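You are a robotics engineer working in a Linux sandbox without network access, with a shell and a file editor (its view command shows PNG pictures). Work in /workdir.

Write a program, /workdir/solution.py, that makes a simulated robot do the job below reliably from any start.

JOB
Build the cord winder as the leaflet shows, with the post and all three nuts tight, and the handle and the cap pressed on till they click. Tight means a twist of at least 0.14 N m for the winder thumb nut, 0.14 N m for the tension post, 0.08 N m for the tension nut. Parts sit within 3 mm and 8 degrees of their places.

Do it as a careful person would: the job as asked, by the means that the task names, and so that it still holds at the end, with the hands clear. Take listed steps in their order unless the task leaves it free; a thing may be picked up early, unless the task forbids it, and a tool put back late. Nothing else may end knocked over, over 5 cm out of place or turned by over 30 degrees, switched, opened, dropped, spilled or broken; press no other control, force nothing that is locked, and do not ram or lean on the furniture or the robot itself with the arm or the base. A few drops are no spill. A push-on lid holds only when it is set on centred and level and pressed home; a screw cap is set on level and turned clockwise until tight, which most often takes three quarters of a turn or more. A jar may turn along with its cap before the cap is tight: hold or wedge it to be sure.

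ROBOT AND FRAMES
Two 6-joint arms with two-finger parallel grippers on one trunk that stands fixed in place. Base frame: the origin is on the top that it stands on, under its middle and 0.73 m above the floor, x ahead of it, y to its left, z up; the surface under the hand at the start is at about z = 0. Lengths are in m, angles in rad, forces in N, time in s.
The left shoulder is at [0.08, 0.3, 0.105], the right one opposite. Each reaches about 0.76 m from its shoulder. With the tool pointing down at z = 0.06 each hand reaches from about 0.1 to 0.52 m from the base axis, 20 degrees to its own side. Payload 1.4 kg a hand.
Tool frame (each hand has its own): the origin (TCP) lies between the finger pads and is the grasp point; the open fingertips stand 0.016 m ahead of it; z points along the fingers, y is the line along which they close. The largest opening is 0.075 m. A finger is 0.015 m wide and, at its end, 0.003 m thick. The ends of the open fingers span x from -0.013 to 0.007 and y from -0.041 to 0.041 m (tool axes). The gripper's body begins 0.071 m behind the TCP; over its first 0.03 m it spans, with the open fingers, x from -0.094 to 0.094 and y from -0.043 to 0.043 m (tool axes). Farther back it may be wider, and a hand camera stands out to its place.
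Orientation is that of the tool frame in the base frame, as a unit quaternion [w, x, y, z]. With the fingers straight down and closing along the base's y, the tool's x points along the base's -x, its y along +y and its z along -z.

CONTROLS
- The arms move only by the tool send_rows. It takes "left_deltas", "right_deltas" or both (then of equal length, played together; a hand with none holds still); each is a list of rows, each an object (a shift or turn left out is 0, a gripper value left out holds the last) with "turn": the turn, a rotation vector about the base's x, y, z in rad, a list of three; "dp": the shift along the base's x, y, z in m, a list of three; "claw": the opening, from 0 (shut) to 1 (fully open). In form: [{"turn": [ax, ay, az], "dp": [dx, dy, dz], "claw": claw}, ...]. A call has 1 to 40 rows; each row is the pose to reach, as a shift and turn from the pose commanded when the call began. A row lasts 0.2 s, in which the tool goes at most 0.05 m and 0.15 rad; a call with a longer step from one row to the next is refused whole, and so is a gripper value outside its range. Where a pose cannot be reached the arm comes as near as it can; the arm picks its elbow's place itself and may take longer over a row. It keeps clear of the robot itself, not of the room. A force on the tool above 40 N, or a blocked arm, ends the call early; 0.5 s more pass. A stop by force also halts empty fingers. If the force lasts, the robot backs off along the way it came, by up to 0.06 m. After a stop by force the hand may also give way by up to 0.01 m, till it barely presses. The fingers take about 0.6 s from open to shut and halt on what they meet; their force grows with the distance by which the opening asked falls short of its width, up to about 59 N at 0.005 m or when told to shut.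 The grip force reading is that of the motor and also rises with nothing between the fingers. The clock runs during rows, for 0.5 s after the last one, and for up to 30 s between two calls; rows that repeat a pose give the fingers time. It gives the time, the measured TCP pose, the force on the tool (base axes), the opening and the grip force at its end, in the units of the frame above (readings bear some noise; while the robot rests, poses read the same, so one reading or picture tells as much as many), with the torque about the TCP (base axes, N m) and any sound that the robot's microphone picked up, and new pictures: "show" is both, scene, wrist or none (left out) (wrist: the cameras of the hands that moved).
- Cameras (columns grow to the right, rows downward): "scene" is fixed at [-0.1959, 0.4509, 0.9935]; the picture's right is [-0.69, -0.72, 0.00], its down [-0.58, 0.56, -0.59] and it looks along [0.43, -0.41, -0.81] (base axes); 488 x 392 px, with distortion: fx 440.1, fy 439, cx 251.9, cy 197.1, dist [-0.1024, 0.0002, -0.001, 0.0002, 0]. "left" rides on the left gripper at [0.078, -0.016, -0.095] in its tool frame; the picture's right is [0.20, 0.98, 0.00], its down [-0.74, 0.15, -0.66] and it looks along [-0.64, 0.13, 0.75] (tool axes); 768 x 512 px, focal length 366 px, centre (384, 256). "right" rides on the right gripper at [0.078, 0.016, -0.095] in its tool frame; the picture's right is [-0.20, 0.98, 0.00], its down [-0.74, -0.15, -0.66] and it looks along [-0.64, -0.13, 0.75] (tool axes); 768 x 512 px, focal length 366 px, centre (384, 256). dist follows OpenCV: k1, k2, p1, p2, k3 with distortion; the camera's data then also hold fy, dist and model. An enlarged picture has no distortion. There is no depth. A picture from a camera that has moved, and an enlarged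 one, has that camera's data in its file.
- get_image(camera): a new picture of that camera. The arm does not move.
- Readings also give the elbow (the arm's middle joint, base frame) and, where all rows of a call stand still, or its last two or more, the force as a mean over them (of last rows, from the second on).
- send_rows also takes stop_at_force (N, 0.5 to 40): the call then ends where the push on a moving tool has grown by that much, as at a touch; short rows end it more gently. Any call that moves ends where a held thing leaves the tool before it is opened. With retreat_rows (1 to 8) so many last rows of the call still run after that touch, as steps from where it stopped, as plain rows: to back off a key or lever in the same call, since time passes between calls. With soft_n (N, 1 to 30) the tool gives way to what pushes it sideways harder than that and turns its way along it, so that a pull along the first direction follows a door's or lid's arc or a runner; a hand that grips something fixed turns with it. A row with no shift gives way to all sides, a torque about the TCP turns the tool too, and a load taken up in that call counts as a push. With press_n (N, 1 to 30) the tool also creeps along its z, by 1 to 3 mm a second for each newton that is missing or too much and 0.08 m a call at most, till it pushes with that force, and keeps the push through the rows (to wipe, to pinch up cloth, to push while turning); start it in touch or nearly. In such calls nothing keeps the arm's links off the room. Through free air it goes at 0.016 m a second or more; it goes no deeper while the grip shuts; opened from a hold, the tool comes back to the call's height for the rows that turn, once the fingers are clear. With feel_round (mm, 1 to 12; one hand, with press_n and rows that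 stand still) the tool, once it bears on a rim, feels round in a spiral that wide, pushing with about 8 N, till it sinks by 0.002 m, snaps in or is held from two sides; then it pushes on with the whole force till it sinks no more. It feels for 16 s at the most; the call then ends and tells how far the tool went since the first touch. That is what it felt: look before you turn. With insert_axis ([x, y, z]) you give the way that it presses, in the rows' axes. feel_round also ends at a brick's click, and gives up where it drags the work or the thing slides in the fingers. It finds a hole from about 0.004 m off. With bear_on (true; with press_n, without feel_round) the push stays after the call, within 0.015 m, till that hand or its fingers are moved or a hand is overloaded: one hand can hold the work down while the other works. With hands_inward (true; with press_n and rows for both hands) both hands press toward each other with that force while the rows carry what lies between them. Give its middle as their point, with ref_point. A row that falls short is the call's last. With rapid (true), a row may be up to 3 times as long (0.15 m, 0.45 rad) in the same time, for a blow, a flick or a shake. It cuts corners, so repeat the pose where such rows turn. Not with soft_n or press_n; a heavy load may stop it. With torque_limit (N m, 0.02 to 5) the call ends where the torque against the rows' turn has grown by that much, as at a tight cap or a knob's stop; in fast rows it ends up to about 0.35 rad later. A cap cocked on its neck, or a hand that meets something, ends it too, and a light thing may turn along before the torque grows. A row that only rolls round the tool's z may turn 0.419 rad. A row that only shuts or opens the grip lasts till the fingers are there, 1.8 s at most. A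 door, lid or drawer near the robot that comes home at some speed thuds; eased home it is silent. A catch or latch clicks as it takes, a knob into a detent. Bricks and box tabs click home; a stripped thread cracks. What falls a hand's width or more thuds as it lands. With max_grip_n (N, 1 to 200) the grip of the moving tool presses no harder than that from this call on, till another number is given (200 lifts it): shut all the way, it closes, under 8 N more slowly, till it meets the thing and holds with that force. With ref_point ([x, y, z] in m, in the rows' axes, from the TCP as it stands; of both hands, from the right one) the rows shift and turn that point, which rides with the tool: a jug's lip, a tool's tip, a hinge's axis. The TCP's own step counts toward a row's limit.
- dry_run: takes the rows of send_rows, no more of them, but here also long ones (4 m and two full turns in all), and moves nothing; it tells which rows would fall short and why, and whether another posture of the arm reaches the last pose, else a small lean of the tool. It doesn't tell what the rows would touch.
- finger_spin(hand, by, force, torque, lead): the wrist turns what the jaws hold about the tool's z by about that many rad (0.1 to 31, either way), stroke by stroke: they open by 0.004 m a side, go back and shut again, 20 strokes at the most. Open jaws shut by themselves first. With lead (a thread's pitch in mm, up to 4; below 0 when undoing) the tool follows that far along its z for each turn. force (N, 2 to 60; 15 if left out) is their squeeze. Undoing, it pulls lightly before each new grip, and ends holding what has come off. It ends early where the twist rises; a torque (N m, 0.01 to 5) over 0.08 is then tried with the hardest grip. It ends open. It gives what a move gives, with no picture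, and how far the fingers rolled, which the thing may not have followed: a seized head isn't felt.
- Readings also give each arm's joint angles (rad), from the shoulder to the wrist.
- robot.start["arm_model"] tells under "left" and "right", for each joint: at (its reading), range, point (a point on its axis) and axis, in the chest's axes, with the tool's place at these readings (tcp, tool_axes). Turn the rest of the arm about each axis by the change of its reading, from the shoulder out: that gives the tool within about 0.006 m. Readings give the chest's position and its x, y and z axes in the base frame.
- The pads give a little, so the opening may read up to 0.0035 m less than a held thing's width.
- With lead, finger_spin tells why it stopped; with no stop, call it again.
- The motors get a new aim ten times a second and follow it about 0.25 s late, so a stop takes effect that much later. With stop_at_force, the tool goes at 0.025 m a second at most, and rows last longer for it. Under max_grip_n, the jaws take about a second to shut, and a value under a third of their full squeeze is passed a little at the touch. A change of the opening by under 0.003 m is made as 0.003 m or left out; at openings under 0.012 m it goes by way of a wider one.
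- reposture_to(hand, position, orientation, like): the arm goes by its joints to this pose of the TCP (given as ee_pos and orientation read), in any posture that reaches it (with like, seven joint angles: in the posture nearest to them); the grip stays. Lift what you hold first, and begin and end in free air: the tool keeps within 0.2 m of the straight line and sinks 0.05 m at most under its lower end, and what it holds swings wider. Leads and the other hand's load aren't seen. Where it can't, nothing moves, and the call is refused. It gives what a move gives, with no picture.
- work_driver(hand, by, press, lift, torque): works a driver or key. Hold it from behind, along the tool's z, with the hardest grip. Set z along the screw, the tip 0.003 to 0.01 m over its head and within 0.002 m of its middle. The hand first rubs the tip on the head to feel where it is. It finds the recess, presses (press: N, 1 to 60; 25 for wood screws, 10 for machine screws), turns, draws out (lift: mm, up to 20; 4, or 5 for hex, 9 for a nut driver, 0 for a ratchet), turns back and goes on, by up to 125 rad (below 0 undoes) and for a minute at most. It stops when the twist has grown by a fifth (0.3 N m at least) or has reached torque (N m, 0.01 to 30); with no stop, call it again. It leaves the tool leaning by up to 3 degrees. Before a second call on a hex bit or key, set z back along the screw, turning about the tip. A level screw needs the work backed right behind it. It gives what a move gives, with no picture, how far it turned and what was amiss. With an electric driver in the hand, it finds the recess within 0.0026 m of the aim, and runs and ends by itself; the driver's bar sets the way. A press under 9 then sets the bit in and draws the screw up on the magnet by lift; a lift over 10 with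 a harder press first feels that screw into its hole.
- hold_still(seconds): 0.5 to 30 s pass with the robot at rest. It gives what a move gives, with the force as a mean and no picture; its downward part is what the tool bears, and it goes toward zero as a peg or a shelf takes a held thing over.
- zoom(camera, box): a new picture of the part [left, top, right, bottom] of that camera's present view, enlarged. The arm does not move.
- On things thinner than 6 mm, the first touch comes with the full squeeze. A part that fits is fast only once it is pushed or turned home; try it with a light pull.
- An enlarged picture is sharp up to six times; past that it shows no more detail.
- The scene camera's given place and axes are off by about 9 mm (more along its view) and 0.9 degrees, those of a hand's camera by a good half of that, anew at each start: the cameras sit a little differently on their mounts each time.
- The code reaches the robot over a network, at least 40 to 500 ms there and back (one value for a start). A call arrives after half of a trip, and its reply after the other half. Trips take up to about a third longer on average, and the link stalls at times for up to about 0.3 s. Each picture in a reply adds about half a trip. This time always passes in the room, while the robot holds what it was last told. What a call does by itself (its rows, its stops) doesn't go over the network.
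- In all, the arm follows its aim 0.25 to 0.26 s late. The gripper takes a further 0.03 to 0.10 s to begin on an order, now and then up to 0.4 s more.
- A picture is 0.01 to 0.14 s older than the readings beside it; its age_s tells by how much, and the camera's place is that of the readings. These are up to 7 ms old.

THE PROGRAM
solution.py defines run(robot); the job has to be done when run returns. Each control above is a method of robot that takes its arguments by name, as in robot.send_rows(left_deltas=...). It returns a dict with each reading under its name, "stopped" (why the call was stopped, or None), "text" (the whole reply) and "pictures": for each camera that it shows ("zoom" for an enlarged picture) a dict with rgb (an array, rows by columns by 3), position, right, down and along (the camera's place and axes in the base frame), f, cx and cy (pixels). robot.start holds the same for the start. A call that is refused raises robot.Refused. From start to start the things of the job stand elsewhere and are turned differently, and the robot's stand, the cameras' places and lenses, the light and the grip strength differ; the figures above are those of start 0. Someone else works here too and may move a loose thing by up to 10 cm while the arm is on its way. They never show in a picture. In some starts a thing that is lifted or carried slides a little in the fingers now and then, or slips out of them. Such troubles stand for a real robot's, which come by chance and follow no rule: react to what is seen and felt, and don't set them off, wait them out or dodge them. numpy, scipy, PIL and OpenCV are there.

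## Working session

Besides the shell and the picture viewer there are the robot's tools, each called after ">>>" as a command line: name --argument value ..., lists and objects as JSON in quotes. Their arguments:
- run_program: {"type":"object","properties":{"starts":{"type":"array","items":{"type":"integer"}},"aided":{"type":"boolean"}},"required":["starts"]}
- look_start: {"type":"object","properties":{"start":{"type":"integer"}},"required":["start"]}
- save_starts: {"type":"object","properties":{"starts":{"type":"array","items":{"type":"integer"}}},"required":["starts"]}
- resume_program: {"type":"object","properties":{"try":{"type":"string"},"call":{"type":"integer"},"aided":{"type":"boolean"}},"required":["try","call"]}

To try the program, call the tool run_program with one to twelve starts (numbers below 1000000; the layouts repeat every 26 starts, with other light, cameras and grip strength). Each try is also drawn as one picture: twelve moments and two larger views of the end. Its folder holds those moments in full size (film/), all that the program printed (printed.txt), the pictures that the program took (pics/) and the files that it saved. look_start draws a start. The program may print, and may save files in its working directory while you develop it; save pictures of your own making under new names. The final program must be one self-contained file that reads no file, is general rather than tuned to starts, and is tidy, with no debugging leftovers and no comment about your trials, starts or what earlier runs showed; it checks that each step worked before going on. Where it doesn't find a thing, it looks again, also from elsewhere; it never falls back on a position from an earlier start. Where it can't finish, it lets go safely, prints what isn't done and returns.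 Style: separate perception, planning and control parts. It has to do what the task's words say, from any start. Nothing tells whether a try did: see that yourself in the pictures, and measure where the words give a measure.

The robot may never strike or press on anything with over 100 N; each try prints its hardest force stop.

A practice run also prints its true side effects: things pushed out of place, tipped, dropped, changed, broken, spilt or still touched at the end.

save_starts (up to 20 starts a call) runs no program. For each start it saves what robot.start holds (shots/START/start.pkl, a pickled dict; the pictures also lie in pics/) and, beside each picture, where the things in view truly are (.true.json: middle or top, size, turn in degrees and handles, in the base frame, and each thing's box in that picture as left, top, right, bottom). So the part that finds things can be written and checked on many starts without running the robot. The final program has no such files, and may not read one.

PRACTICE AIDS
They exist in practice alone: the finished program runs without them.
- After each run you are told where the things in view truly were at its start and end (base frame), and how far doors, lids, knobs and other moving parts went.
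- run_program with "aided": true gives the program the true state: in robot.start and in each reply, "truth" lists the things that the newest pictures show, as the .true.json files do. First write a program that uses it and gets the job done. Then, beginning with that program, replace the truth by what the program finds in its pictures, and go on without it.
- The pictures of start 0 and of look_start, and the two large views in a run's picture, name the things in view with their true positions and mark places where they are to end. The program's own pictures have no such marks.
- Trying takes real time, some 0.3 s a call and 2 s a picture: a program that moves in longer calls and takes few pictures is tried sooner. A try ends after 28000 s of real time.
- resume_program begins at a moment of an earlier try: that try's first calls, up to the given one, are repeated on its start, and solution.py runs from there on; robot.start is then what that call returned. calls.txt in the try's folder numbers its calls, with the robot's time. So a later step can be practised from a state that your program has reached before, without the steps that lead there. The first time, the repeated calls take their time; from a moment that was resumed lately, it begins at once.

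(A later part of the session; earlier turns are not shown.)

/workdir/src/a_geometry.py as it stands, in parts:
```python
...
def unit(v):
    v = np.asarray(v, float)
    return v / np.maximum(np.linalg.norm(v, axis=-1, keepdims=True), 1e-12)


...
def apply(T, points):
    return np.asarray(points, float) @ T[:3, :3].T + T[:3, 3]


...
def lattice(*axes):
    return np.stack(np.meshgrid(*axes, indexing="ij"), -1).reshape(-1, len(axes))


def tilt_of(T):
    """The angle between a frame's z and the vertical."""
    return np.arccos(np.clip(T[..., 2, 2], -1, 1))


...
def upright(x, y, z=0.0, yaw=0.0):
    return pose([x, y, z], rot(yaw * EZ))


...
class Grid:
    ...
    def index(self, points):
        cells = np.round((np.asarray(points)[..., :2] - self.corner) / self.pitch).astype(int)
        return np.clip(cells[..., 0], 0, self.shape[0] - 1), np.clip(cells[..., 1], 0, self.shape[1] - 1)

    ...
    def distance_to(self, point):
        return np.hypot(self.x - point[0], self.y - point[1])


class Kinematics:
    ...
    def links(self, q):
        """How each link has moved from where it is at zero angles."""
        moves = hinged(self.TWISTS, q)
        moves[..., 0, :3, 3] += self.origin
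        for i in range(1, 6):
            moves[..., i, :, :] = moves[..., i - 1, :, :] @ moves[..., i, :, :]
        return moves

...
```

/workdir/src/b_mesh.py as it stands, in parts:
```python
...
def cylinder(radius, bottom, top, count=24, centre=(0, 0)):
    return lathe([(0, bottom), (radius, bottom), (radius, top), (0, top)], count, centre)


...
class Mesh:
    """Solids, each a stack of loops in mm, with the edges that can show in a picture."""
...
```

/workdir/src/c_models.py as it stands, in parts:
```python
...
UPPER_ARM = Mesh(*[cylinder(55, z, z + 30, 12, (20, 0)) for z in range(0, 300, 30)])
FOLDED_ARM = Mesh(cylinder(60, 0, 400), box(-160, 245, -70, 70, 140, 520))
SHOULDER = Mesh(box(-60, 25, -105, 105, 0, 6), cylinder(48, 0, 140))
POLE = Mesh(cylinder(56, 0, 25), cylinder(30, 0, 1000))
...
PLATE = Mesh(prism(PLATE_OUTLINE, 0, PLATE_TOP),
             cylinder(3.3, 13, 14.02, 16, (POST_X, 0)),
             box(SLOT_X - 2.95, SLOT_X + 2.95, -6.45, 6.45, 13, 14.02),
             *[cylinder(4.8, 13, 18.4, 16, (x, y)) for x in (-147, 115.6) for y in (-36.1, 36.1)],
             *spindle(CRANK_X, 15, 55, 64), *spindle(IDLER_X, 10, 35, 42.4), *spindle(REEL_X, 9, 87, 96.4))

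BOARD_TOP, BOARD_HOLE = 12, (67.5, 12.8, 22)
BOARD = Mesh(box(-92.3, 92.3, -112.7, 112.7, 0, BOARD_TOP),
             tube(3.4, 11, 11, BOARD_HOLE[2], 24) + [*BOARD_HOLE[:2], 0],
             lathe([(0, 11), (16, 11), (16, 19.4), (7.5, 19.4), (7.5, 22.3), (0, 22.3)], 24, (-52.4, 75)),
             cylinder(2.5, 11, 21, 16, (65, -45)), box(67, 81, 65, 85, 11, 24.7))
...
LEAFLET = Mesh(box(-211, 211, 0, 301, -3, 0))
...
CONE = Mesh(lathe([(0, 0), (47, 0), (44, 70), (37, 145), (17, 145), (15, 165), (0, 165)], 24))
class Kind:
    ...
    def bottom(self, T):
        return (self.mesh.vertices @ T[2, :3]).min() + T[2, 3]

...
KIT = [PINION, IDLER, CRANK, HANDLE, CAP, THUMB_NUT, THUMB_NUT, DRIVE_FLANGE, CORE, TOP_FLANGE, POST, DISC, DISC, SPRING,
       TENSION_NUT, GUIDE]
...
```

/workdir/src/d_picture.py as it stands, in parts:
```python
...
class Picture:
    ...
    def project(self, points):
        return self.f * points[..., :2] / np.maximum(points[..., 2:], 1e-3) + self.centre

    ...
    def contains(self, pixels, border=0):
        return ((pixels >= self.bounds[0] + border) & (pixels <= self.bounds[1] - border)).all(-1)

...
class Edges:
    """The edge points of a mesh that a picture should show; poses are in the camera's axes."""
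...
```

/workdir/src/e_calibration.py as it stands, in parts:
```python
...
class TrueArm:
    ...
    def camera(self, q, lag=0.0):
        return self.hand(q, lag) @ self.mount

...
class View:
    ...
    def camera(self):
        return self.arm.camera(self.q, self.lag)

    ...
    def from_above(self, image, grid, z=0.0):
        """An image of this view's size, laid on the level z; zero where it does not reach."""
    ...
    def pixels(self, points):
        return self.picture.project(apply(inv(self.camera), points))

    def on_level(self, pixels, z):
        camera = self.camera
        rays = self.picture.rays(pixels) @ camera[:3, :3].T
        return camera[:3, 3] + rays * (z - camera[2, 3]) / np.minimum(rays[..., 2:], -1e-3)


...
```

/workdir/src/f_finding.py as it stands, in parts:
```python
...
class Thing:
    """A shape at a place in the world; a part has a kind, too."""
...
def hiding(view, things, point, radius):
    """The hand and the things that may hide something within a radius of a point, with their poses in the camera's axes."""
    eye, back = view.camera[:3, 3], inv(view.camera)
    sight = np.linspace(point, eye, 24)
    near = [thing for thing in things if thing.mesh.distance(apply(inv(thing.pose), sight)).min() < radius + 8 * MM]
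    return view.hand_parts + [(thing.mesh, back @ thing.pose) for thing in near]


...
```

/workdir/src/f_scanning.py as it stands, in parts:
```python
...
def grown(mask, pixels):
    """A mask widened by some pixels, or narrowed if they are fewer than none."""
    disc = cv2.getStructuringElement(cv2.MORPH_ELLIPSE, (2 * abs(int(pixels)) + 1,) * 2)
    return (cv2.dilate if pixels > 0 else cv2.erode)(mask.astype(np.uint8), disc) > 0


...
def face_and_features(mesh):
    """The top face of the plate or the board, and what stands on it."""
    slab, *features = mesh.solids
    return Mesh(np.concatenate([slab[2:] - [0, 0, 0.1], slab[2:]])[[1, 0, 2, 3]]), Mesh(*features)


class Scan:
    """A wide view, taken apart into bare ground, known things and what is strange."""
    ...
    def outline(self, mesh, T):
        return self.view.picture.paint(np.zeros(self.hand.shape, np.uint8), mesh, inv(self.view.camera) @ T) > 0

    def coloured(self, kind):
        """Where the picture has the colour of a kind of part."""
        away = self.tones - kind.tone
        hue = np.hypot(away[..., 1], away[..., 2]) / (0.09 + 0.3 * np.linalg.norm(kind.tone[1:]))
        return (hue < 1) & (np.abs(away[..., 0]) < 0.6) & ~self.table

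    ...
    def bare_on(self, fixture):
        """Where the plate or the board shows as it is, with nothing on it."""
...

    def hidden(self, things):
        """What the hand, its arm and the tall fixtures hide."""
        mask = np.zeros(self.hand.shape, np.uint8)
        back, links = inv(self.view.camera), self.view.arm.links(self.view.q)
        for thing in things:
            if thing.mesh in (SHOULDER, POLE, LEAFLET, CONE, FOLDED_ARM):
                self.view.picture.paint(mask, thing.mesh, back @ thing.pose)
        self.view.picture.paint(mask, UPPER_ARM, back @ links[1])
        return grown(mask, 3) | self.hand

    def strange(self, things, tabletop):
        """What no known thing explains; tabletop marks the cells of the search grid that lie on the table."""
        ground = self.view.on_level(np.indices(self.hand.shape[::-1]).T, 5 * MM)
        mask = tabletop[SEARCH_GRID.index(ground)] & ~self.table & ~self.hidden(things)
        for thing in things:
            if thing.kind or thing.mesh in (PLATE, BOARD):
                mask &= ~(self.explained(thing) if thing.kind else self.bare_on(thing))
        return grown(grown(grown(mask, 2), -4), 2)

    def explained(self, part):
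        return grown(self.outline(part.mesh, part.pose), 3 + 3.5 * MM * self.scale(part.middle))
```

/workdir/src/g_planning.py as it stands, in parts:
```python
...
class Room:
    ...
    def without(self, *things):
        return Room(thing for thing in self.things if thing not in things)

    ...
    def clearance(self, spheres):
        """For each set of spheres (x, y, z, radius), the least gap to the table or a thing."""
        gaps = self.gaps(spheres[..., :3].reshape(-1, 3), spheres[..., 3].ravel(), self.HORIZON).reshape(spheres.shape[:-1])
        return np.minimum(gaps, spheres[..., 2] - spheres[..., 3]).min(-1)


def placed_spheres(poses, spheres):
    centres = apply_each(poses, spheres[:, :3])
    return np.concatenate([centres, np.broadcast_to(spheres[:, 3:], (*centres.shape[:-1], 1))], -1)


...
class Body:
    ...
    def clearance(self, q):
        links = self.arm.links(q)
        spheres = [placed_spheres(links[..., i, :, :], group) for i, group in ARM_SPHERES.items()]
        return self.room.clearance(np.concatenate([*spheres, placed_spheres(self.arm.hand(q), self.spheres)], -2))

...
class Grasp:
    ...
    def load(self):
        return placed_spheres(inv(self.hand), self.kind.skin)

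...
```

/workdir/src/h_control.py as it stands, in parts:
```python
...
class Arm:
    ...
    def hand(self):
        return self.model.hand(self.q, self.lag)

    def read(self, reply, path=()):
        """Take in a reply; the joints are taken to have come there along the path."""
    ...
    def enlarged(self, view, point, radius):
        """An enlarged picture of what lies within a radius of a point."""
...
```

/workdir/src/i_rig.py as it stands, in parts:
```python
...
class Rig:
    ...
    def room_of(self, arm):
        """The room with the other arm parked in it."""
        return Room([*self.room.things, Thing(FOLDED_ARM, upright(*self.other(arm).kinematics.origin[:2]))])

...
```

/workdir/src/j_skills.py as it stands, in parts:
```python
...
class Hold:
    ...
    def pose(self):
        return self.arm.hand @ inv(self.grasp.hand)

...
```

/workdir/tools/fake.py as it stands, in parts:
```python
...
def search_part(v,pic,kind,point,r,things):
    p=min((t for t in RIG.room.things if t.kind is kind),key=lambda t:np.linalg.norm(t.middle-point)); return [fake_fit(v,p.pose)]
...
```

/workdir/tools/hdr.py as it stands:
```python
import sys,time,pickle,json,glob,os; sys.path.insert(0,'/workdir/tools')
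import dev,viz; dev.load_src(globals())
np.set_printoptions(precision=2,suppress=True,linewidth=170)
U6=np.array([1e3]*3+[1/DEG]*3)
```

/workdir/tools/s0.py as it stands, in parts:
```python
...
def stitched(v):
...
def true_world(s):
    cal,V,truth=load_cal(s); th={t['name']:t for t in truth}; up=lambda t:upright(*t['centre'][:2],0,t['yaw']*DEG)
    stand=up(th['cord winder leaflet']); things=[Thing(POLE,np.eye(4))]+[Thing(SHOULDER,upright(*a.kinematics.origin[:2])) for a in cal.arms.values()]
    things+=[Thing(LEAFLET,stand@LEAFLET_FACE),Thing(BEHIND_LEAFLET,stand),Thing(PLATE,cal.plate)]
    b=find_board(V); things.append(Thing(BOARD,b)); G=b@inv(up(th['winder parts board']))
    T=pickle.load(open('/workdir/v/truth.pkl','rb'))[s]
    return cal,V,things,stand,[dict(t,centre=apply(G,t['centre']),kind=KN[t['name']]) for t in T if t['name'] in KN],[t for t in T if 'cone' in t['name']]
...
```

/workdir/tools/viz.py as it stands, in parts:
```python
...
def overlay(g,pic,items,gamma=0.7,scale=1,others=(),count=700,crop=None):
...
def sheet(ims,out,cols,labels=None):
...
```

View /workdir/v/m1.png

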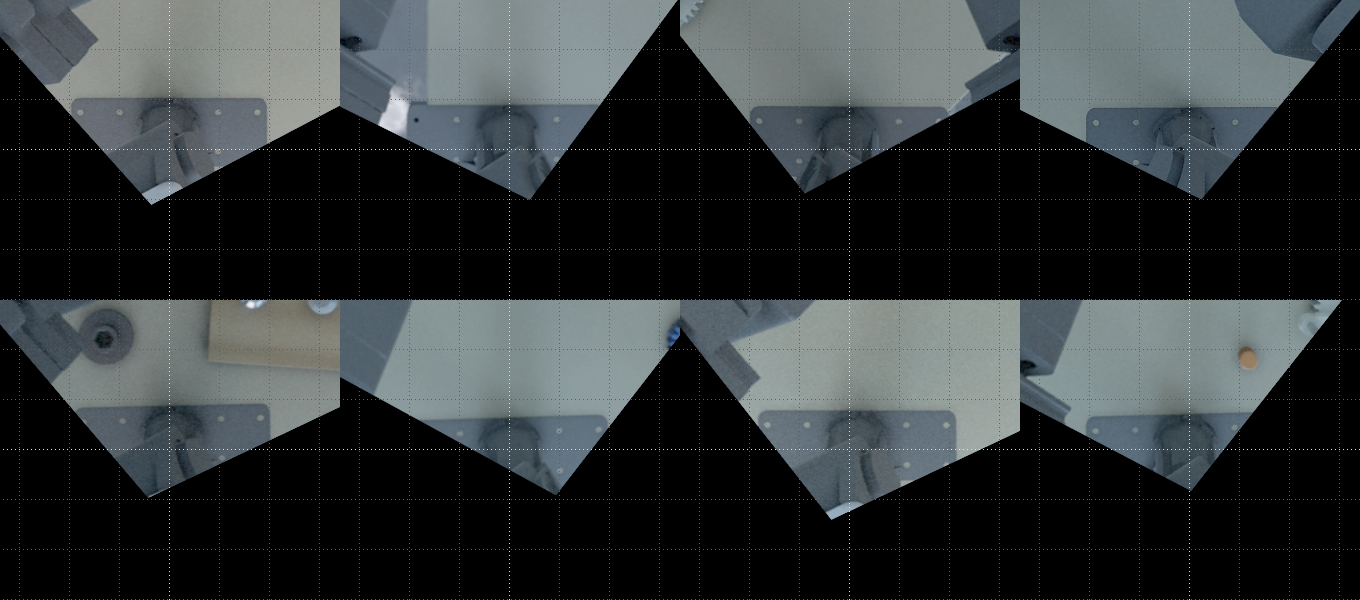

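```bash
cd /workdir && python3 - <<'E'
p='/workdir/src/c_models.py'; s=open(p).read()
s=s.replace("SHOULDER = Mesh(box(-60, 25, -105, 105, 0, 6), cylinder(48, 0, 140))","SHOULDER = Mesh(box(-45, 44, -104, 104, 0, 8), cylinder(48, 0, 140))")
s=s.replace("BOARD_TOP, BOARD_HOLE","LETTERING = box(28, 100, -42, -28, 13, 14.02)\n\nBOARD_TOP, BOARD_HOLE",1).replace("96.4))\n\nLETTERING","96.4))\nLETTERING")
open(p,'w').write(s)
p='/workdir/src/f_scanning.py'; s=open(p).read()
s=s.replace("Mesh(*features)\n","Mesh(*features, *[LETTERING] * (mesh is PLATE))\n")
s=s.replace('''    def coloured(self, kind):''','''    @functools.lru_cache(16)
    def coloured(self, kind):''')
a=s.index('    def hidden(self, things):')
s=s[:a]+'''    def hidden(self, things):
        """What the hand, its arm and the tall fixtures hide."""
        mask = self.outline(UPPER_ARM, self.view.arm.links(self.view.q)[1])
        for thing in things:
            if thing.mesh in (SHOULDER, POLE, LEAFLET, CONE, FOLDED_ARM):
                mask |= self.outline(thing.mesh, thing.pose)
        return grown(mask, 6) | self.hand

    def explained(self, part):
        return grown(self.outline(part.mesh, part.pose), 3 + 3.5 * MM * self.scale(part.middle))

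    def strange(self, things, tabletop):
        """What no known thing explains; tabletop marks the cells of the search grid that lie on the table."""
        ground = self.view.on_level(np.indices(self.hand.shape[::-1]).T, 5 * MM)
        mask = tabletop[SEARCH_GRID.index(ground)] & ~self.table & ~self.hidden(things)
        for thing in things:
            if thing.kind or thing.mesh in (PLATE, BOARD):
                mask &= ~(self.explained(thing) if thing.kind else self.bare_on(thing))
        return grown(grown(grown(mask, 2), -4), 2)

    def lacks(self, part, things):
        """Whether the place of a part is in plain view and has nothing of its colour."""
        seen = apply(inv(self.view.camera), part.middle)
        if not (0.05 < seen[2] < 0.6 and self.view.picture.contains(self.view.picture.project(seen), 25)):
            return False
        place = grown(self.outline(part.mesh, part.pose), 5 * MM * self.scale(part.middle))
        covers = [self.outline(*cover) for cover in ((mesh, self.view.camera @ T) for mesh, T in
                                                     hiding(self.view, things, part.middle, part.mesh.size)
                                                     if mesh not in (PLATE, BOARD))]
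        plain = place & ~self.hidden(things) & ~np.any(covers, axis=0)
        return plain.sum() > 0.7 * place.sum() and (plain & self.coloured(part.kind)).sum() < 0.04 * place.sum()

    def leads(self, blob):
        """The kinds of part that a patch of the picture may show, each with the point at which to look for it."""
        found = {}
        for kind in dict.fromkeys(KIT):
            piece = (blob & self.coloured(kind)).astype(np.float32)
            left, top, width, height = cv2.boundingRect(piece.astype(np.uint8))
            scale = self.scale(self.view.on_level([left + width / 2, top + height / 2], 10 * MM))
            if piece.sum() > (0.12 * kind.mesh.size ** 2 + 10e-6) * scale ** 2 and max(width, height) < 0.17 * scale:
                pixel = cv2.minMaxLoc(cv2.stackBlur(piece, (2 * int(1.3 * kind.mesh.size * scale) + 1,) * 2))[3]
                found[kind] = self.view.on_level(pixel, 5 * MM + kind.mesh.centre[2] / 2)
        return found

    def bears_out(self, part, strange):
        """Whether a fitted part has its colour, and does not merely lie within a larger patch of it."""
        inside = self.outline(part.mesh, part.pose) & ~self.hand
        around = grown(inside, 4 + 5 * MM * self.scale(part.middle)) & ~grown(inside, 2 + 2 * MM * self.scale(part.middle))
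        coloured = self.coloured(part.kind)
        DEV.share = coloured[inside].mean(), (coloured & strange)[around].mean()  #DEV
        return inside.any() and coloured[inside].mean() > 0.3 and (coloured & strange)[around].mean() < 0.4


def blobs_of(mask):
    """The connected patches of a mask, the largest first."""
    count, labels, stats, _ = cv2.connectedComponentsWithStats(mask.astype(np.uint8))
    return [labels == i for i in sorted(range(1, count), key=lambda i: -stats[i, cv2.CC_STAT_AREA])[:30]]


def tabletop_of(bare):
    """The cells of the search grid that lie on the table, from those that were seen bare."""
    patches = blobs_of(grown(grown(bare, -2), 2))
    cells = np.argwhere(np.any([patch for patch in patches if patch.sum() > 0.2 * patches[0].sum()], axis=0))
    hull = cv2.convexHull(cells[:, ::-1].astype(np.int32))
    return grown(cv2.fillConvexPoly(np.zeros(bare.shape, np.uint8), hull, 1), -2)


def possible_cones(stand, bare, tabletop):
    """The foremost places beside the leaflet at which cones of cord may stand, as the table was not seen bare there."""
    covered = (ndimage.distance_transform_edt(~bare) * SEARCH_GRID.pitch > 41 * MM) & grown(tabletop, 30)
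    cones = []
    for x in np.r_[-625:-264:30, 265:720:20]:
        points = apply(stand, lattice([x], np.arange(-15, 110, 5), [0]) * MM)
        cones += [Thing(CONE, upright(*point[:2])) for point in points[covered[SEARCH_GRID.index(points)]][:1]]
    return cones


def best_part(view, picture, leads, things, guesses):
    """The part, of those that the leads name, that explains most of an enlarged picture, with its fit."""
    fits = [(fit, kind) for kind, point in leads.items()
            for fit in search_part(view, picture, kind, point, 9 * MM + 0.4 * kind.mesh.size, things, guesses)[:1]]
    fits = [(fit, kind) for fit, kind in fits if fit.support > 0.36 and fit.visible > 0.55]
    return [(Thing(kind.mesh, view.camera @ fit.pose, kind), fit) for fit, kind in sorted(fits, key=lambda item: -item[0].evidence)]
'''
open(p,'w').write(s)
E
cat > src/i_survey.py <<'E'


class Survey:
    """Keeps the things in the room in step with what the cameras show, and searches for missing parts."""

    POINTS = lattice(np.arange(-0.15, 0.85, 0.03), np.arange(-0.9, 0.8, 0.03), [5 * MM])

    def __init__(self, rig, stand, views):
        self.rig, self.room, self.stand, self.fixed = rig, rig.room, stand, set()
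        self.bare, self.riddles = np.zeros(SEARCH_GRID.shape, bool), []
        for view in views:
            self.chart(Scan(view))

    def parts(self, kind=None):
        """The loose parts, or those of one kind."""
        return [thing for thing in self.room.things if thing.kind and kind in (None, thing.kind) and thing not in self.fixed]

    def missing(self):
        known = [thing.kind for thing in self.room.things]
        return {kind for kind in KIT if known.count(kind) < KIT.count(kind)}

    def chart(self, scan):
        """Note where the table is bare, and from that how far it reaches and where the cones stand."""
        near = SEARCH_GRID.distance_to(scan.view.camera[:3, 3]) < 1.6 * scan.view.camera[2, 3]
        self.bare |= grown(scan.view.from_above(scan.table.astype(np.float32), SEARCH_GRID) > 0.9, -1) & near
        if self.bare.sum() > 400:
            self.tabletop = tabletop_of(self.bare)
            self.room.things = [thing for thing in self.room.things if thing.mesh is not CONE]
            self.room.things += possible_cones(self.stand, grown(self.bare, 1), self.tabletop)

    def notice(self, arm, view):
        """Forget the parts that a view shows to be gone, and find those that are missing. Gives the scan."""
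        scan = Scan(view)
        self.chart(scan)
        for part in self.parts():
            if scan.lacks(part, self.rig.room_of(arm).without(part).things):
                DEV.say('  gone', part.kind.name, part.middle)  #DEV
                self.room.things.remove(part)
        strange = scan.strange(self.rig.room_of(arm).things, self.tabletop) if self.missing() else scan.hand & False
        blobs = blobs_of(strange)
        while blobs and self.missing():
            blob = blobs.pop(0)
            part = self.identify(arm, scan, blob, strange)
            if part:
                self.room.things.append(part)
                strange &= ~scan.explained(part)
                blobs = blobs_of(grown(grown(blob & strange, -2), 2)) * ((blob & strange).sum() < 0.9 * blob.sum()) + blobs
        return scan

    def identify(self, arm, scan, blob, strange):
        """The part that a patch of a view shows, or None; a patch that may be a missing part is kept as a riddle."""
        view, leads = scan.view, scan.leads(blob)
        wanted = {kind: point for kind, point in leads.items() if kind in self.missing()}
        if not wanted:
            return None
        point = np.mean(list(leads.values()), axis=0)
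        if scan.scale(point) * MM > 0.6 and unit(view.camera[:3, 3] - point)[2] > 0.45:
            radius = max(np.linalg.norm(at - point) + 1.3 * kind.mesh.size for kind, at in leads.items()) + 10 * MM
            picture = arm.enlarged(view, point, radius)
            plain = not (grown(blob, 3) & scan.hand).any() and view.picture.contains(view.pixels(point), 30)
            for guesses, choice in [(resting_guesses, leads), (leaning_guesses, wanted)][:1 + plain]:
                for part, fit in best_part(view, picture, choice, self.room.things, guesses):
                    ok = scan.bears_out(part, strange)  #DEV
                    DEV.found(part, fit, ok, guesses)  #DEV
                    if scan.bears_out(part, strange) and not self.clashes(part):
                        return part
        DEV.say('  riddle', point, [k.name for k in wanted], int(blob.sum() / (scan.scale(point) * MM) ** 2))  #DEV
        self.riddles.append((point, set(wanted), unit(view.camera[:3, 3] - point)))
        return None

    def clashes(self, part):
        """Whether a part would float, or lie where a known one lies; the known one then takes on its pose if it is alike."""
        for other in self.parts(part.kind):
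            if np.linalg.norm(other.middle - part.middle) < 0.9 * part.mesh.size:
                return True
        return part.kind.bottom(part.pose) > 30 * MM and self.room.clearance(placed_spheres(part.pose, part.kind.skin)) > 6 * MM
E
cat > tools/s4.py <<'E'
exec(open('tools/s0.py').read().split("if __name__")[0])
class DEV:
    log=[]
    def say(*a): DEV.log.append(' '.join(str(x) for x in a))
    def found(part,fit,ok,g):
        c=[t for t in parts if t['kind'] is part.kind]; t=min(c,key=lambda t:np.linalg.norm(t['centre']-part.middle)); d=np.linalg.norm(t['centre']-part.middle)*1e3
        bad=d>14
        if bad or not ok or fit.support<.42: DEV.log.append('  %s %s %s d%.0f sup %.2f vis %.2f col %.2f halo %.2f tilt %.0f/%d z%.0f %s v%d'%('BAD' if bad else 'good',ok,part.kind.name,d,fit.support,fit.visible,*DEV.share,tilt_of(part.pose)/DEG,t['tilt'],part.kind.bottom(part.pose)*1e3,g.__name__[:4],v.n))
for s in eval(sys.argv[1]):
    cal,V,things,stand,parts,cones=true_world(s); V=[v for v in V if v.n]; DEV.log=[]; t0=time.time()
    class R: start=pickle.load(open('shots/0/start.pkl','rb'))
    rig=Rig(R); rig.calibration=cal; rig.room.things=things
    sv=Survey(rig,stand,V); nz=0
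    for v in V:
        arm=rig.arms[v.side]; P=[]
        def enl(view,p,r):
            global nz; nz+=1
            if not P: P.append(stitched(v))
            return P[0]
        arm.enlarged=enl; sv.notice(arm,v)
    print('start',s,'%.0fs'%(time.time()-t0),nz,'zooms; missing',[k.name for k in sv.missing()],'n',len(sv.parts()),'riddles',len(sv.riddles))
    for p in sv.parts():
        t=min([t for t in parts if t['kind'] is p.kind],key=lambda t:np.linalg.norm(t['centre']-p.middle)); d=np.linalg.norm(t['centre']-p.middle)*1e3
        if d>14: print('  WRONG',p.kind.name,p.middle,round(d))
    print('\n'.join(l for l in DEV.log if 'riddle' not in l or len(sys.argv)>2),flush=True)
E
python3 tools/s4.py 'range(0,3)' > v/a.txt 2>&1 & python3 tools/s4.py 'range(3,6)' > v/b.txt 2>&1; wait; cat v/a.txt v/b.txt
```

```text
Traceback (most recent call last):
  File "/workdir/tools/s4.py", line 20, in <module>
    arm.enlarged=enl; sv.notice(arm,v)
                      ~~~~~~~~~^^^^^^^
  File "/workdir/src/i_survey.py", line 47, in notice
    blobs = blobs_of(grown(grown(blob & strange, -2), 2)) * ((blob & strange).sum() < 0.9 * blob.sum()) + blobs
            ~~~~~~~~~~~~~~~~~~~~~~~~~~~~~~~~~~~~~~~~~~~~~~^~~~~~~~~~~~~~~~~~~~~~~~~~~~~~~~~~~~~~~~~~~~~
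TypeError: can't multiply sequence by non-int of type 'numpy.bool'
Traceback (most recent call last):
  File "/workdir/tools/s4.py", line 20, in <module>
    arm.enlarged=enl; sv.notice(arm,v)
                      ~~~~~~~~~^^^^^^^
  File "/workdir/src/i_survey.py", line 47, in notice
    blobs = blobs_of(grown(grown(blob & strange, -2), 2)) * ((blob & strange).sum() < 0.9 * blob.sum()) + blobs
            ~~~~~~~~~~~~~~~~~~~~~~~~~~~~~~~~~~~~~~~~~~~~~~^~~~~~~~~~~~~~~~~~~~~~~~~~~~~~~~~~~~~~~~~~~~~
TypeError: can't multiply sequence by non-int of type 'numpy.bool'
```

```bash
cd /workdir && python3 - <<'E'
p='/workdir/src/i_survey.py'; s=open(p).read()
s=s.replace('''                blobs = blobs_of(grown(grown(blob & strange, -2), 2)) * ((blob & strange).sum() < 0.9 * blob.sum()) + blobs
''','''                if (blob & strange).sum() < 0.9 * blob.sum():
                    blobs[:0] = blobs_of(grown(grown(blob & strange, -2), 2))
''')
s=s.replace("            blob = blobs.pop(0)\n","            blob = blobs.pop(0) & strange\n")
open(p,'w').write(s)
E
python3 tools/s4.py 'range(0,3)' > v/a.txt 2>&1 & python3 tools/s4.py 'range(3,6)' > v/b.txt 2>&1; wait; cat v/a.txt v/b.txt | cut -c1-150 | head -90
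```

```text
start 0 21s 17 zooms; missing [] n 16 riddles 2
  BAD False drive flange d249 sup 0.59 vis 1.00 col 0.00 halo 0.00 tilt 90/0 z11 rest v4
start 1 40s 27 zooms; missing [] n 18 riddles 7
  WRONG reel core [ 0.47 -0.27  0.03] 208
  WRONG cord guide [ 0.75 -0.34  0.01] 117
  WRONG tension spring [ 0.73 -0.24  0.  ] 222
  WRONG tension disc [ 0.52 -0.29  0.02] 31
  BAD True reel core d208 sup 0.53 vis 1.00 col 0.73 halo 0.06 tilt 94/0 z15 rest v4
  good True thumb nut d3 sup 0.37 vis 1.00 col 0.87 halo 0.00 tilt 0/0 z-0 rest v4
  good True thumb nut d3 sup 0.36 vis 1.00 col 0.85 halo 0.00 tilt 36/0 z-0 rest v4
  good True drive flange d2 sup 0.40 vis 1.00 col 0.93 halo 0.00 tilt 15/14 z1 rest v14
  gone tension disc [ 0.54 -0.31  0.03]
  gone tension spring [ 0.57 -0.09  0.  ]
  BAD True idler gear d20 sup 0.47 vis 0.94 col 0.68 halo 0.00 tilt 2/0 z11 rest v60
  BAD False tension post d483 sup 0.48 vis 1.00 col 0.00 halo 0.00 tilt 173/90 z6 rest v60
  BAD True cord guide d117 sup 0.51 vis 1.00 col 0.64 halo 0.08 tilt 90/0 z-0 rest v60
  BAD True tension spring d222 sup 0.53 vis 1.00 col 0.89 halo 0.16 tilt 96/0 z-2 rest v60
  BAD True tension disc d31 sup 0.39 vis 0.88 col 0.34 halo 0.00 tilt 4/0 z16 rest v60
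start 2 32s 22 zooms; missing [] n 17 riddles 5
  WRONG tension spring [ 0.25 -0.15  0.  ] 173
  WRONG crank wheel [ 0.21 -0.13  0.03] 14
  good True thumb nut d5 sup 0.42 vis 1.00 col 0.92 halo 0.00 tilt 24/0 z3 lean v4
  BAD False thumb nut d225 sup 0.44 vis 1.00 col 0.13 halo 0.03 tilt 91/0 z-0 rest v9
  good True crank handle d2 sup 0.39 vis 1.00 col 0.99 halo 0.00 tilt 91/89 z-2 rest v14
  BAD True tension spring d173 sup 0.45 vis 1.00 col 0.89 halo 0.33 tilt 83/0 z-0 rest v14
  BAD False thumb nut d229 sup 0.36 vis 0.77 col 0.02 halo 0.02 tilt 83/0 z2 rest v14
  BAD True crank wheel d14 sup 0.48 vis 1.00 col 0.98 halo 0.12 tilt 0/0 z0 rest v19
start 3 20s 18 zooms; missing [] n 16 riddles 2
  good True thumb nut d1 sup 0.37 vis 1.00 col 0.86 halo 0.00 tilt 0/0 z-0 rest v4
  BAD False reel core d128 sup 0.55 vis 1.00 col 0.06 halo 0.00 tilt 83/0 z5 rest v9
start 4 72s 51 zooms; missing [] n 17 riddles 23
  WRONG top flange [ 0.25 -0.26  0.01] 28
  WRONG reel core [ 0.2  -0.22  0.05] 308
  WRONG tension post [ 0.12 -0.21  0.01] 31
  WRONG crank handle [ 0.33 -0.21  0.02] 650
  WRONG drive flange [-0.05 -0.05  0.03] 341
  WRONG tension spring [0.02 0.19 0.01] 487
  WRONG tension spring [0.27 0.01 0.02] 185
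  WRONG cord guide [ 0.38 -0.25  0.04] 24
  WRONG tension disc [ 0.26 -0.19  0.02] 25
  WRONG crank wheel [0.25 0.39 0.03] 24
  WRONG idler gear [0.44 0.48 0.01] 28
  WRONG tension nut [ 0.12 -0.17  0.01] 15
  WRONG idler cap [0.19 0.22 0.01] 19
  BAD True top flange d28 sup 0.74 vis 0.90 col 0.88 halo 0.00 tilt 0/0 z-0 rest v4
  BAD True reel core d308 sup 0.46 vis 0.85 col 0.89 halo 0.02 tilt 61/0 z21 lean v4
  BAD True tension post d31 sup 0.59 vis 1.00 col 0.89 halo 0.00 tilt 90/90 z-0 rest v4
  BAD True tension nut d33 sup 0.76 vis 0.78 col 0.66 halo 0.00 tilt 0/0 z0 rest v4
  BAD True crank handle d650 sup 0.39 vis 0.59 col 1.00 halo 0.24 tilt 90/89 z12 rest v4
  good True thumb nut d8 sup 0.38 vis 1.00 col 0.82 halo 0.00 tilt 0/0 z-0 rest v9
  BAD False tension spring d395 sup 0.49 vis 1.00 col 1.00 halo 0.52 tilt 81/0 z-2 rest v9
  BAD False thumb nut d55 sup 0.49 vis 1.00 col 0.07 halo 0.01 tilt 101/0 z7 rest v9
  BAD False tension spring d351 sup 0.48 vis 1.00 col 0.20 halo 0.25 tilt 99/0 z3 rest v14
  BAD False tension spring d220 sup 0.39 vis 1.00 col 0.12 halo 0.17 tilt 90/0 z-0 rest v14
  BAD True drive flange d163 sup 0.62 vis 1.00 col 0.31 halo 0.03 tilt 104/3 z-1 lean v14
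  BAD False tension spring d221 sup 0.42 vis 1.00 col 0.12 halo 0.15 tilt 92/0 z1 rest v14
  BAD True tension disc d87 sup 0.45 vis 0.67 col 0.44 halo 0.09 tilt 110/180 z-0 lean v14
  BAD False thumb nut d197 sup 0.43 vis 0.72 col 0.10 halo 0.02 tilt 94/0 z13 lean v14
  good False thumb nut d3 sup 0.48 vis 1.00 col 0.08 halo 0.00 tilt 0/0 z-0 rest v14
  BAD False tension spring d324 sup 0.40 vis 1.00 col 0.06 halo 0.06 tilt 90/0 z-0 rest v14
  good False thumb nut d3 sup 0.48 vis 1.00 col 0.08 halo 0.00 tilt 0/0 z-0 lean v14
  BAD True drive flange d341 sup 0.43 vis 0.71 col 0.34 halo 0.09 tilt 90/3 z0 rest v14
  BAD True tension spring d487 sup 0.42 vis 1.00 col 0.74 halo 0.05 tilt 89/0 z4 rest v14
  BAD False thumb nut d188 sup 0.48 vis 1.00 col 0.00 halo 0.08 tilt 55/0 z-0 lean v14
  BAD True tension spring d185 sup 0.44 vis 1.00 col 0.62 halo 0.00 tilt 90/0 z14 rest v14
  gone cord guide [ 0.36 -0.21  0.04]
  gone drive flange [ 0.28 -0.02  0.03]
  BAD True cord guide d26 sup 0.75 vis 0.84 col 0.47 halo 0.01 tilt 90/0 z12 rest v19
  BAD True thumb nut d70 sup 0.47 vis 0.93 col 0.44 halo 0.20 tilt 88/0 z21 rest v19
  BAD True idler cap d55 sup 0.43 vis 1.00 col 0.40 halo 0.00 tilt 172/0 z-1 rest v19
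  gone tension nut [ 0.11 -0.16  0.01]
  gone tension disc [ 0.24 -0.15  0.02]
  gone thumb nut [ 0.39 -0.02  0.01]
  gone tension spring [ 0.41 -0.1   0.01]
  gone cord guide [ 0.38 -0.23  0.02]
  gone thumb nut [ 0.34 -0.06  0.03]
  BAD True cord guide d24 sup 0.85 vis 1.00 col 0.69 halo 0.00 tilt 5/0 z7 rest v24
  BAD False thumb nut d123 sup 0.56 vis 1.00 col 0.02 halo 0.22 tilt 114/0 z8 lean v24
  BAD True reel core d34 sup 0.41 vis 1.00 col 0.40 halo 0.16 tilt 94/0 z7 rest v24
  BAD True tension nut d289 sup 0.41 vis 0.84 col 0.32 halo 0.01 tilt 90/0 z0 rest v24
  BAD True tension disc d25 sup 0.87 vis 1.00 col 0.68 halo 0.00 tilt 175/0 z17 rest v24
  BAD True thumb nut d27 sup 0.45 vis 1.00 col 0.32 halo 0.01 tilt 69/0 z-0 lean v24
  BAD False tension spring d47 sup 0.38 vis 0.89 col 0.02 halo 0.06 tilt 90/0 z-0 rest v24
  BAD True thumb nut d35 sup 0.39 vis 0.98 col 0.81 halo 0.00 tilt 29/0 z2 lean v24
  BAD False drive flange d639 sup 0.59 vis 0.82 col 0.00 halo 0.10 tilt 88/3 z0 rest v34
  BAD False thumb nut d460 sup 0.51 vis 1.00 col 0.00 halo 0.18 tilt 92/0 z-0 rest v34
  BAD False tension spring d519 sup 0.45 vis 1.00 col 0.06 halo 0.29 tilt 91/0 z-0 rest v34
  BAD True crank wheel d24 sup 0.69 vis 0.96 col 0.97 halo 0.00 tilt 1/0 z-0 rest v40
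  BAD True idler gear d28 sup 0.68 vis 1.00 col 0.87 halo 0.00 tilt 0/0 z-0 rest v40
  gone tension disc [ 0.24 -0.01  0.01]
```

```bash
cd /workdir && python3 - <<'E'
p='/workdir/src/f_scanning.py'; s=open(p).read()
a=s.index('    def bears_out(self'); b=s.index('def blobs_of')
s=s[:a]+'''    def likeness(self, part, strange, things):
        """How well a fitted part fills a strange patch of its colour that ends at its outline, from 0 to 1."""
        inside, scale = self.outline(part.mesh, part.pose) & ~self.hand, self.scale(part.middle)
        around = grown(inside, 4 + 5 * MM * scale) & ~grown(inside, 2 + 1.5 * MM * scale)
        coloured = self.coloured(part.kind)
        for thing in things:
            if thing.kind and np.linalg.norm(thing.middle - part.middle) < 0.12:
                around &= ~self.explained(thing)
        alike = (coloured & ~self.fixtures)[around].sum() / max(around.sum(), 1)
        DEV.share = coloured[inside].mean(), strange[inside].mean(), alike, coloured[around].mean()  #DEV
        return 1.0


'''+s[b:]
s=s.replace('''        for thing in things:
            if thing.kind or thing.mesh in (PLATE, BOARD):
                mask &= ~(self.explained(thing) if thing.kind else self.bare_on(thing))
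''','''        self.fixtures = np.any([self.bare_on(thing) for thing in things if thing.mesh in (PLATE, BOARD)], axis=0)
        mask &= ~self.fixtures
        for thing in things:
            if thing.kind:
                mask &= ~self.explained(thing)
''')
open(p,'w').write(s)
p='/workdir/src/i_survey.py'; s=open(p).read()
s=s.replace('''                    ok = scan.bears_out(part, strange)  #DEV
                    DEV.found(part, fit, ok, guesses)  #DEV
                    if scan.bears_out(part, strange) and not self.clashes(part):
''','''                    scan.likeness(part, strange, self.room.things)
                    if DEV.found(part, fit, picture, guesses):
''')
open(p,'w').write(s)
E
cat > tools/s5.py <<'E'
exec(open('tools/s0.py').read().split("if __name__")[0])
R_=[]
class DEV:
    def say(*a): pass
    def found(part,fit,pic,g):
        c=[t for t in parts if t['kind'] is part.kind]; t=min(c,key=lambda t:np.linalg.norm(t['centre']-part.middle)); d=np.linalg.norm(t['centre']-part.middle)*1e3
        e=Edges(pic,part.mesh,fit.pose,(),200)
        R_.append(dict(s=s,v=v.n,kind=part.kind.name,d=d,sup=fit.support,vis=fit.visible,share=DEV.share,tilt=tilt_of(part.pose)/DEG,tt=t['tilt'],z=part.kind.bottom(part.pose)*1e3,g=g.__name__[:4],dist=np.linalg.norm(fit.pose[:3,3]),im=viz.overlay(globals(),pic,[(part.mesh,fit.pose)],count=90,crop=130)))
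        if d<22: acc.append(part)
        return d<22
for s in eval(sys.argv[1]):
    cal,V,things,stand,parts,cones=true_world(s); V=[v for v in V if v.n]; acc=[]
    class R: start=pickle.load(open('shots/0/start.pkl','rb'))
    rig=Rig(R); rig.calibration=cal; rig.room.things=things
    sv=Survey(rig,stand,V); sv.missing=lambda:set(KIT)
    for v in V[:9]:
        arm=rig.arms[v.side]; P=[]
        def enl(view,p,r):
            if not P: P.append(stitched(v))
            return P[0]
        arm.enlarged=enl; sv.notice(arm,v); rig.room.things=[t for t in rig.room.things if not t.kind]
    pickle.dump(R_,open('v/id%s.pkl'%sys.argv[2],'wb'))
E
(time timeout 560 python3 tools/s5.py '[0,1,2,3,5]' a) > v/a.txt 2>&1 & timeout 560 python3 tools/s5.py '[6,7,8,9,10,11]' b > v/b.txt 2>&1; wait; tail -5 v/a.txt v/b.txt
```

```text
tail: option used in invalid context -- 5
```

```bash
cd /workdir && cat v/a.txt v/b.txt | tail -n 12; ls -la v/id*.pkl; cat > tools/s6.py <<'E'
exec(open('/workdir/tools/hdr.py').read())
D=pickle.load(open('v/ida.pkl','rb'))+pickle.load(open('v/idb.pkl','rb'))
good=[x for x in D if x['d']<22]; bad=[x for x in D if x['d']>=22]
print(len(good),len(bad),sorted({x['s'] for x in D}))
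for k in sorted({x['kind'] for x in D}):
    g=np.array([[x['sup'],*x['share']] for x in good if x['kind']==k]); print('%-15s n%3d bad%3d'%(k,len(g),sum(x['kind']==k for x in bad)),'p10',np.percentile(g[:,:3],10,axis=0),'p50',np.percentile(g[:,:3],50,axis=0),'halo p90',np.percentile(g[:,3:],90,axis=0))
ok=lambda x:x['share'][0]>.55 and x['share'][1]>.6 and x['share'][2]<.25
print('pass good',np.mean([ok(x) for x in good]),'bad',sum(ok(x) for x in bad))
B=[x for x in bad if ok(x)]
viz.sheet([x['im'] for x in B[:40]],'v/m1.png',10,['%s %.2f z%.0f'%(x['kind'].split()[-1][:5],x['sup'],x['z']) for x in B[:40]])
E
rm -f v/m1.png; python3 tools/s6.py
```

```text
real	5m48.669s
user	5m40.067s
sys	0m5.171s
/workdir/src/f_scanning.py:134: RuntimeWarning: Mean of empty slice.
  DEV.share = coloured[inside].mean(), strange[inside].mean(), alike, coloured[around].mean()  #DEV
numpy/_core/_methods.py:144: RuntimeWarning: invalid value encountered in scalar divide
  ret = ret.dtype.type(ret / rcount)
-rw-r--r-- 1 agent agent 13407290 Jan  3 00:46 v/ida.pkl
-rw-r--r-- 1 agent agent 16873912 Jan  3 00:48 v/idb.pkl
501 93 [0, 1, 2, 3, 5, 6, 7, 8, 9, 10, 11]
cord guide      n 26 bad  4 p10 [0.66 0.46 0.9 ] p50 [0.78 0.55 0.92] halo p90 [0. 0.]
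crank handle    n 28 bad  5 p10 [0.43 0.87 0.97] p50 [0.54 0.97 1.  ] halo p90 [0. 0.]
crank wheel     n 22 bad  2 p10 [0.51 0.87 0.88] p50 [0.7  0.93 0.99] halo p90 [0.1 0.1]
drive flange    n 29 bad 11 p10 [0.42 0.81 0.86] p50 [0.56 0.89 1.  ] halo p90 [0.07 0.1 ]
idler cap       n 30 bad  0 p10 [0.53 0.58 1.  ] p50 [0.63 0.67 1.  ] halo p90 [0. 0.]
idler gear      n 31 bad  0 p10 [0.53 0.61 1.  ] p50 [0.7  0.77 1.  ] halo p90 [0. 0.]
reel core       n 35 bad 16 p10 [0.44 0.57 0.81] p50 [0.66 0.65 1.  ] halo p90 [0.07 0.17]
reel pinion     n 23 bad  0 p10 [0.52 0.62 1.  ] p50 [0.62 0.69 1.  ] halo p90 [0.03 0.03]
tension disc    n 68 bad  5 p10 [0.54 0.76 1.  ] p50 [0.68 0.82 1.  ] halo p90 [0.01 0.02]
tension nut     n 34 bad  3 p10 [0.44 0.58 0.99] p50 [0.63 0.7  1.  ] halo p90 [0.04 0.04]
tension post    n 36 bad  4 p10 [0.43 0.74 0.68] p50 [0.55 0.87 0.99] halo p90 [0.11 0.89]
tension spring  n 34 bad 37 p10 [0.4  0.83 0.82] p50 [0.52 0.96 1.  ] halo p90 [0.1  0.77]
thumb nut       n 65 bad  6 p10 [0.37 0.71 0.92] p50 [0.45 0.8  1.  ] halo p90 [0.15 0.15]
top flange      n 40 bad  0 p10 [0.6  0.84 1.  ] p50 [0.78 0.87 1.  ] halo p90 [0.22 0.22]
pass good 0.9161676646706587 bad 4
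```

```bash
cd /workdir && sed -i "s/^ok=lambda.*/ok=lambda x:x['share'][0]>.42 and x['share'][1]>.65 and x['share'][2]<.27/" tools/s6.py && cat >> tools/s6.py <<'E'
for x in B: print(x['s'],x['v'],x['kind'],'d%.0f sup %.2f vis %.2f z%.0f tilt %.0f dist %.2f'%(x['d'],x['sup'],x['vis'],x['z'],x['tilt'],x['dist']),np.array(x['share']),x['g'])
W=[x for x in good if ok(x) and min(abs(x['tilt']-x['tt']),abs(180-x['tilt']-x['tt']))>12]
print('wrong tilt',[(x['s'],x['kind'].split()[-1],round(x['tilt']),x['tt'],round(x['sup'],2)) for x in W])
E
python3 tools/s6.py | tail -n +16
```

```text
pass good 0.9580838323353293 bad 7
0 45 tension post d918 sup 0.44 vis 1.00 z-0 tilt 180 dist 0.37 [0.87 1.   0.24 0.24] rest
1 45 tension spring d268 sup 0.41 vis 0.84 z-0 tilt 90 dist 0.53 [1.   1.   0.03 0.03] rest
3 14 cord guide d63 sup 0.47 vis 0.64 z-0 tilt 89 dist 0.68 [0.52 1.   0.14 0.14] rest
3 14 tension spring d231 sup 0.40 vis 1.00 z-0 tilt 90 dist 0.71 [0.46 1.   0.   0.  ] rest
8 4 cord guide d23 sup 0.42 vis 1.00 z12 tilt 0 dist 0.50 [0.57 0.93 0.   0.  ] rest
10 9 cord guide d55 sup 0.51 vis 0.58 z1 tilt 72 dist 0.54 [0.66 1.   0.25 0.25] rest
11 14 tension spring d462 sup 0.51 vis 0.67 z-0 tilt 90 dist 0.53 [0.81 1.   0.26 0.26] rest
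wrong tilt [(0, 'nut', 91, 0, np.float32(0.57)), (1, 'nut', 36, 0, np.float32(0.36)), (1, 'nut', 51, 0, np.float32(0.38)), (1, 'spring', 90, 0, np.float32(0.44)), (1, 'nut', 40, 0, np.float32(0.4)), (2, 'nut', 24, 0, np.float32(0.42)), (2, 'nut', 21, 0, np.float32(0.47)), (3, 'nut', 33, 0, np.float32(0.41)), (5, 'disc', 164, 180, np.float32(0.74)), (5, 'nut', 27, 0, np.float32(0.49)), (5, 'nut', 24, 0, np.float32(0.45)), (5, 'nut', 31, 0, np.float32(0.42)), (5, 'nut', 29, 0, np.float32(0.4)), (6, 'core', 87, 0, np.float32(0.68)), (7, 'nut', 12, 0, np.float32(0.56)), (7, 'nut', 35, 0, np.float32(0.4)), (7, 'nut', 33, 180, np.float32(0.37)), (7, 'nut', 36, 180, np.float32(0.44)), (7, 'handle', 64, 89, np.float32(0.62)), (8, 'spring', 89, 0, np.float32(0.48)), (8, 'post', 104, 90, np.float32(0.4)), (9, 'spring', 90, 0, np.float32(0.46)), (9, 'disc', 158, 180, np.float32(0.63)), (10, 'core', 32, 0, np.float32(0.4)), (11, 'nut', 13, 0, np.float32(0.63)), (11, 'nut', 23, 180, np.float32(0.38)), (11, 'nut', 12, 0, np.float32(0.6)), (11, 'nut', 27, 180, np.float32(0.43))]
```

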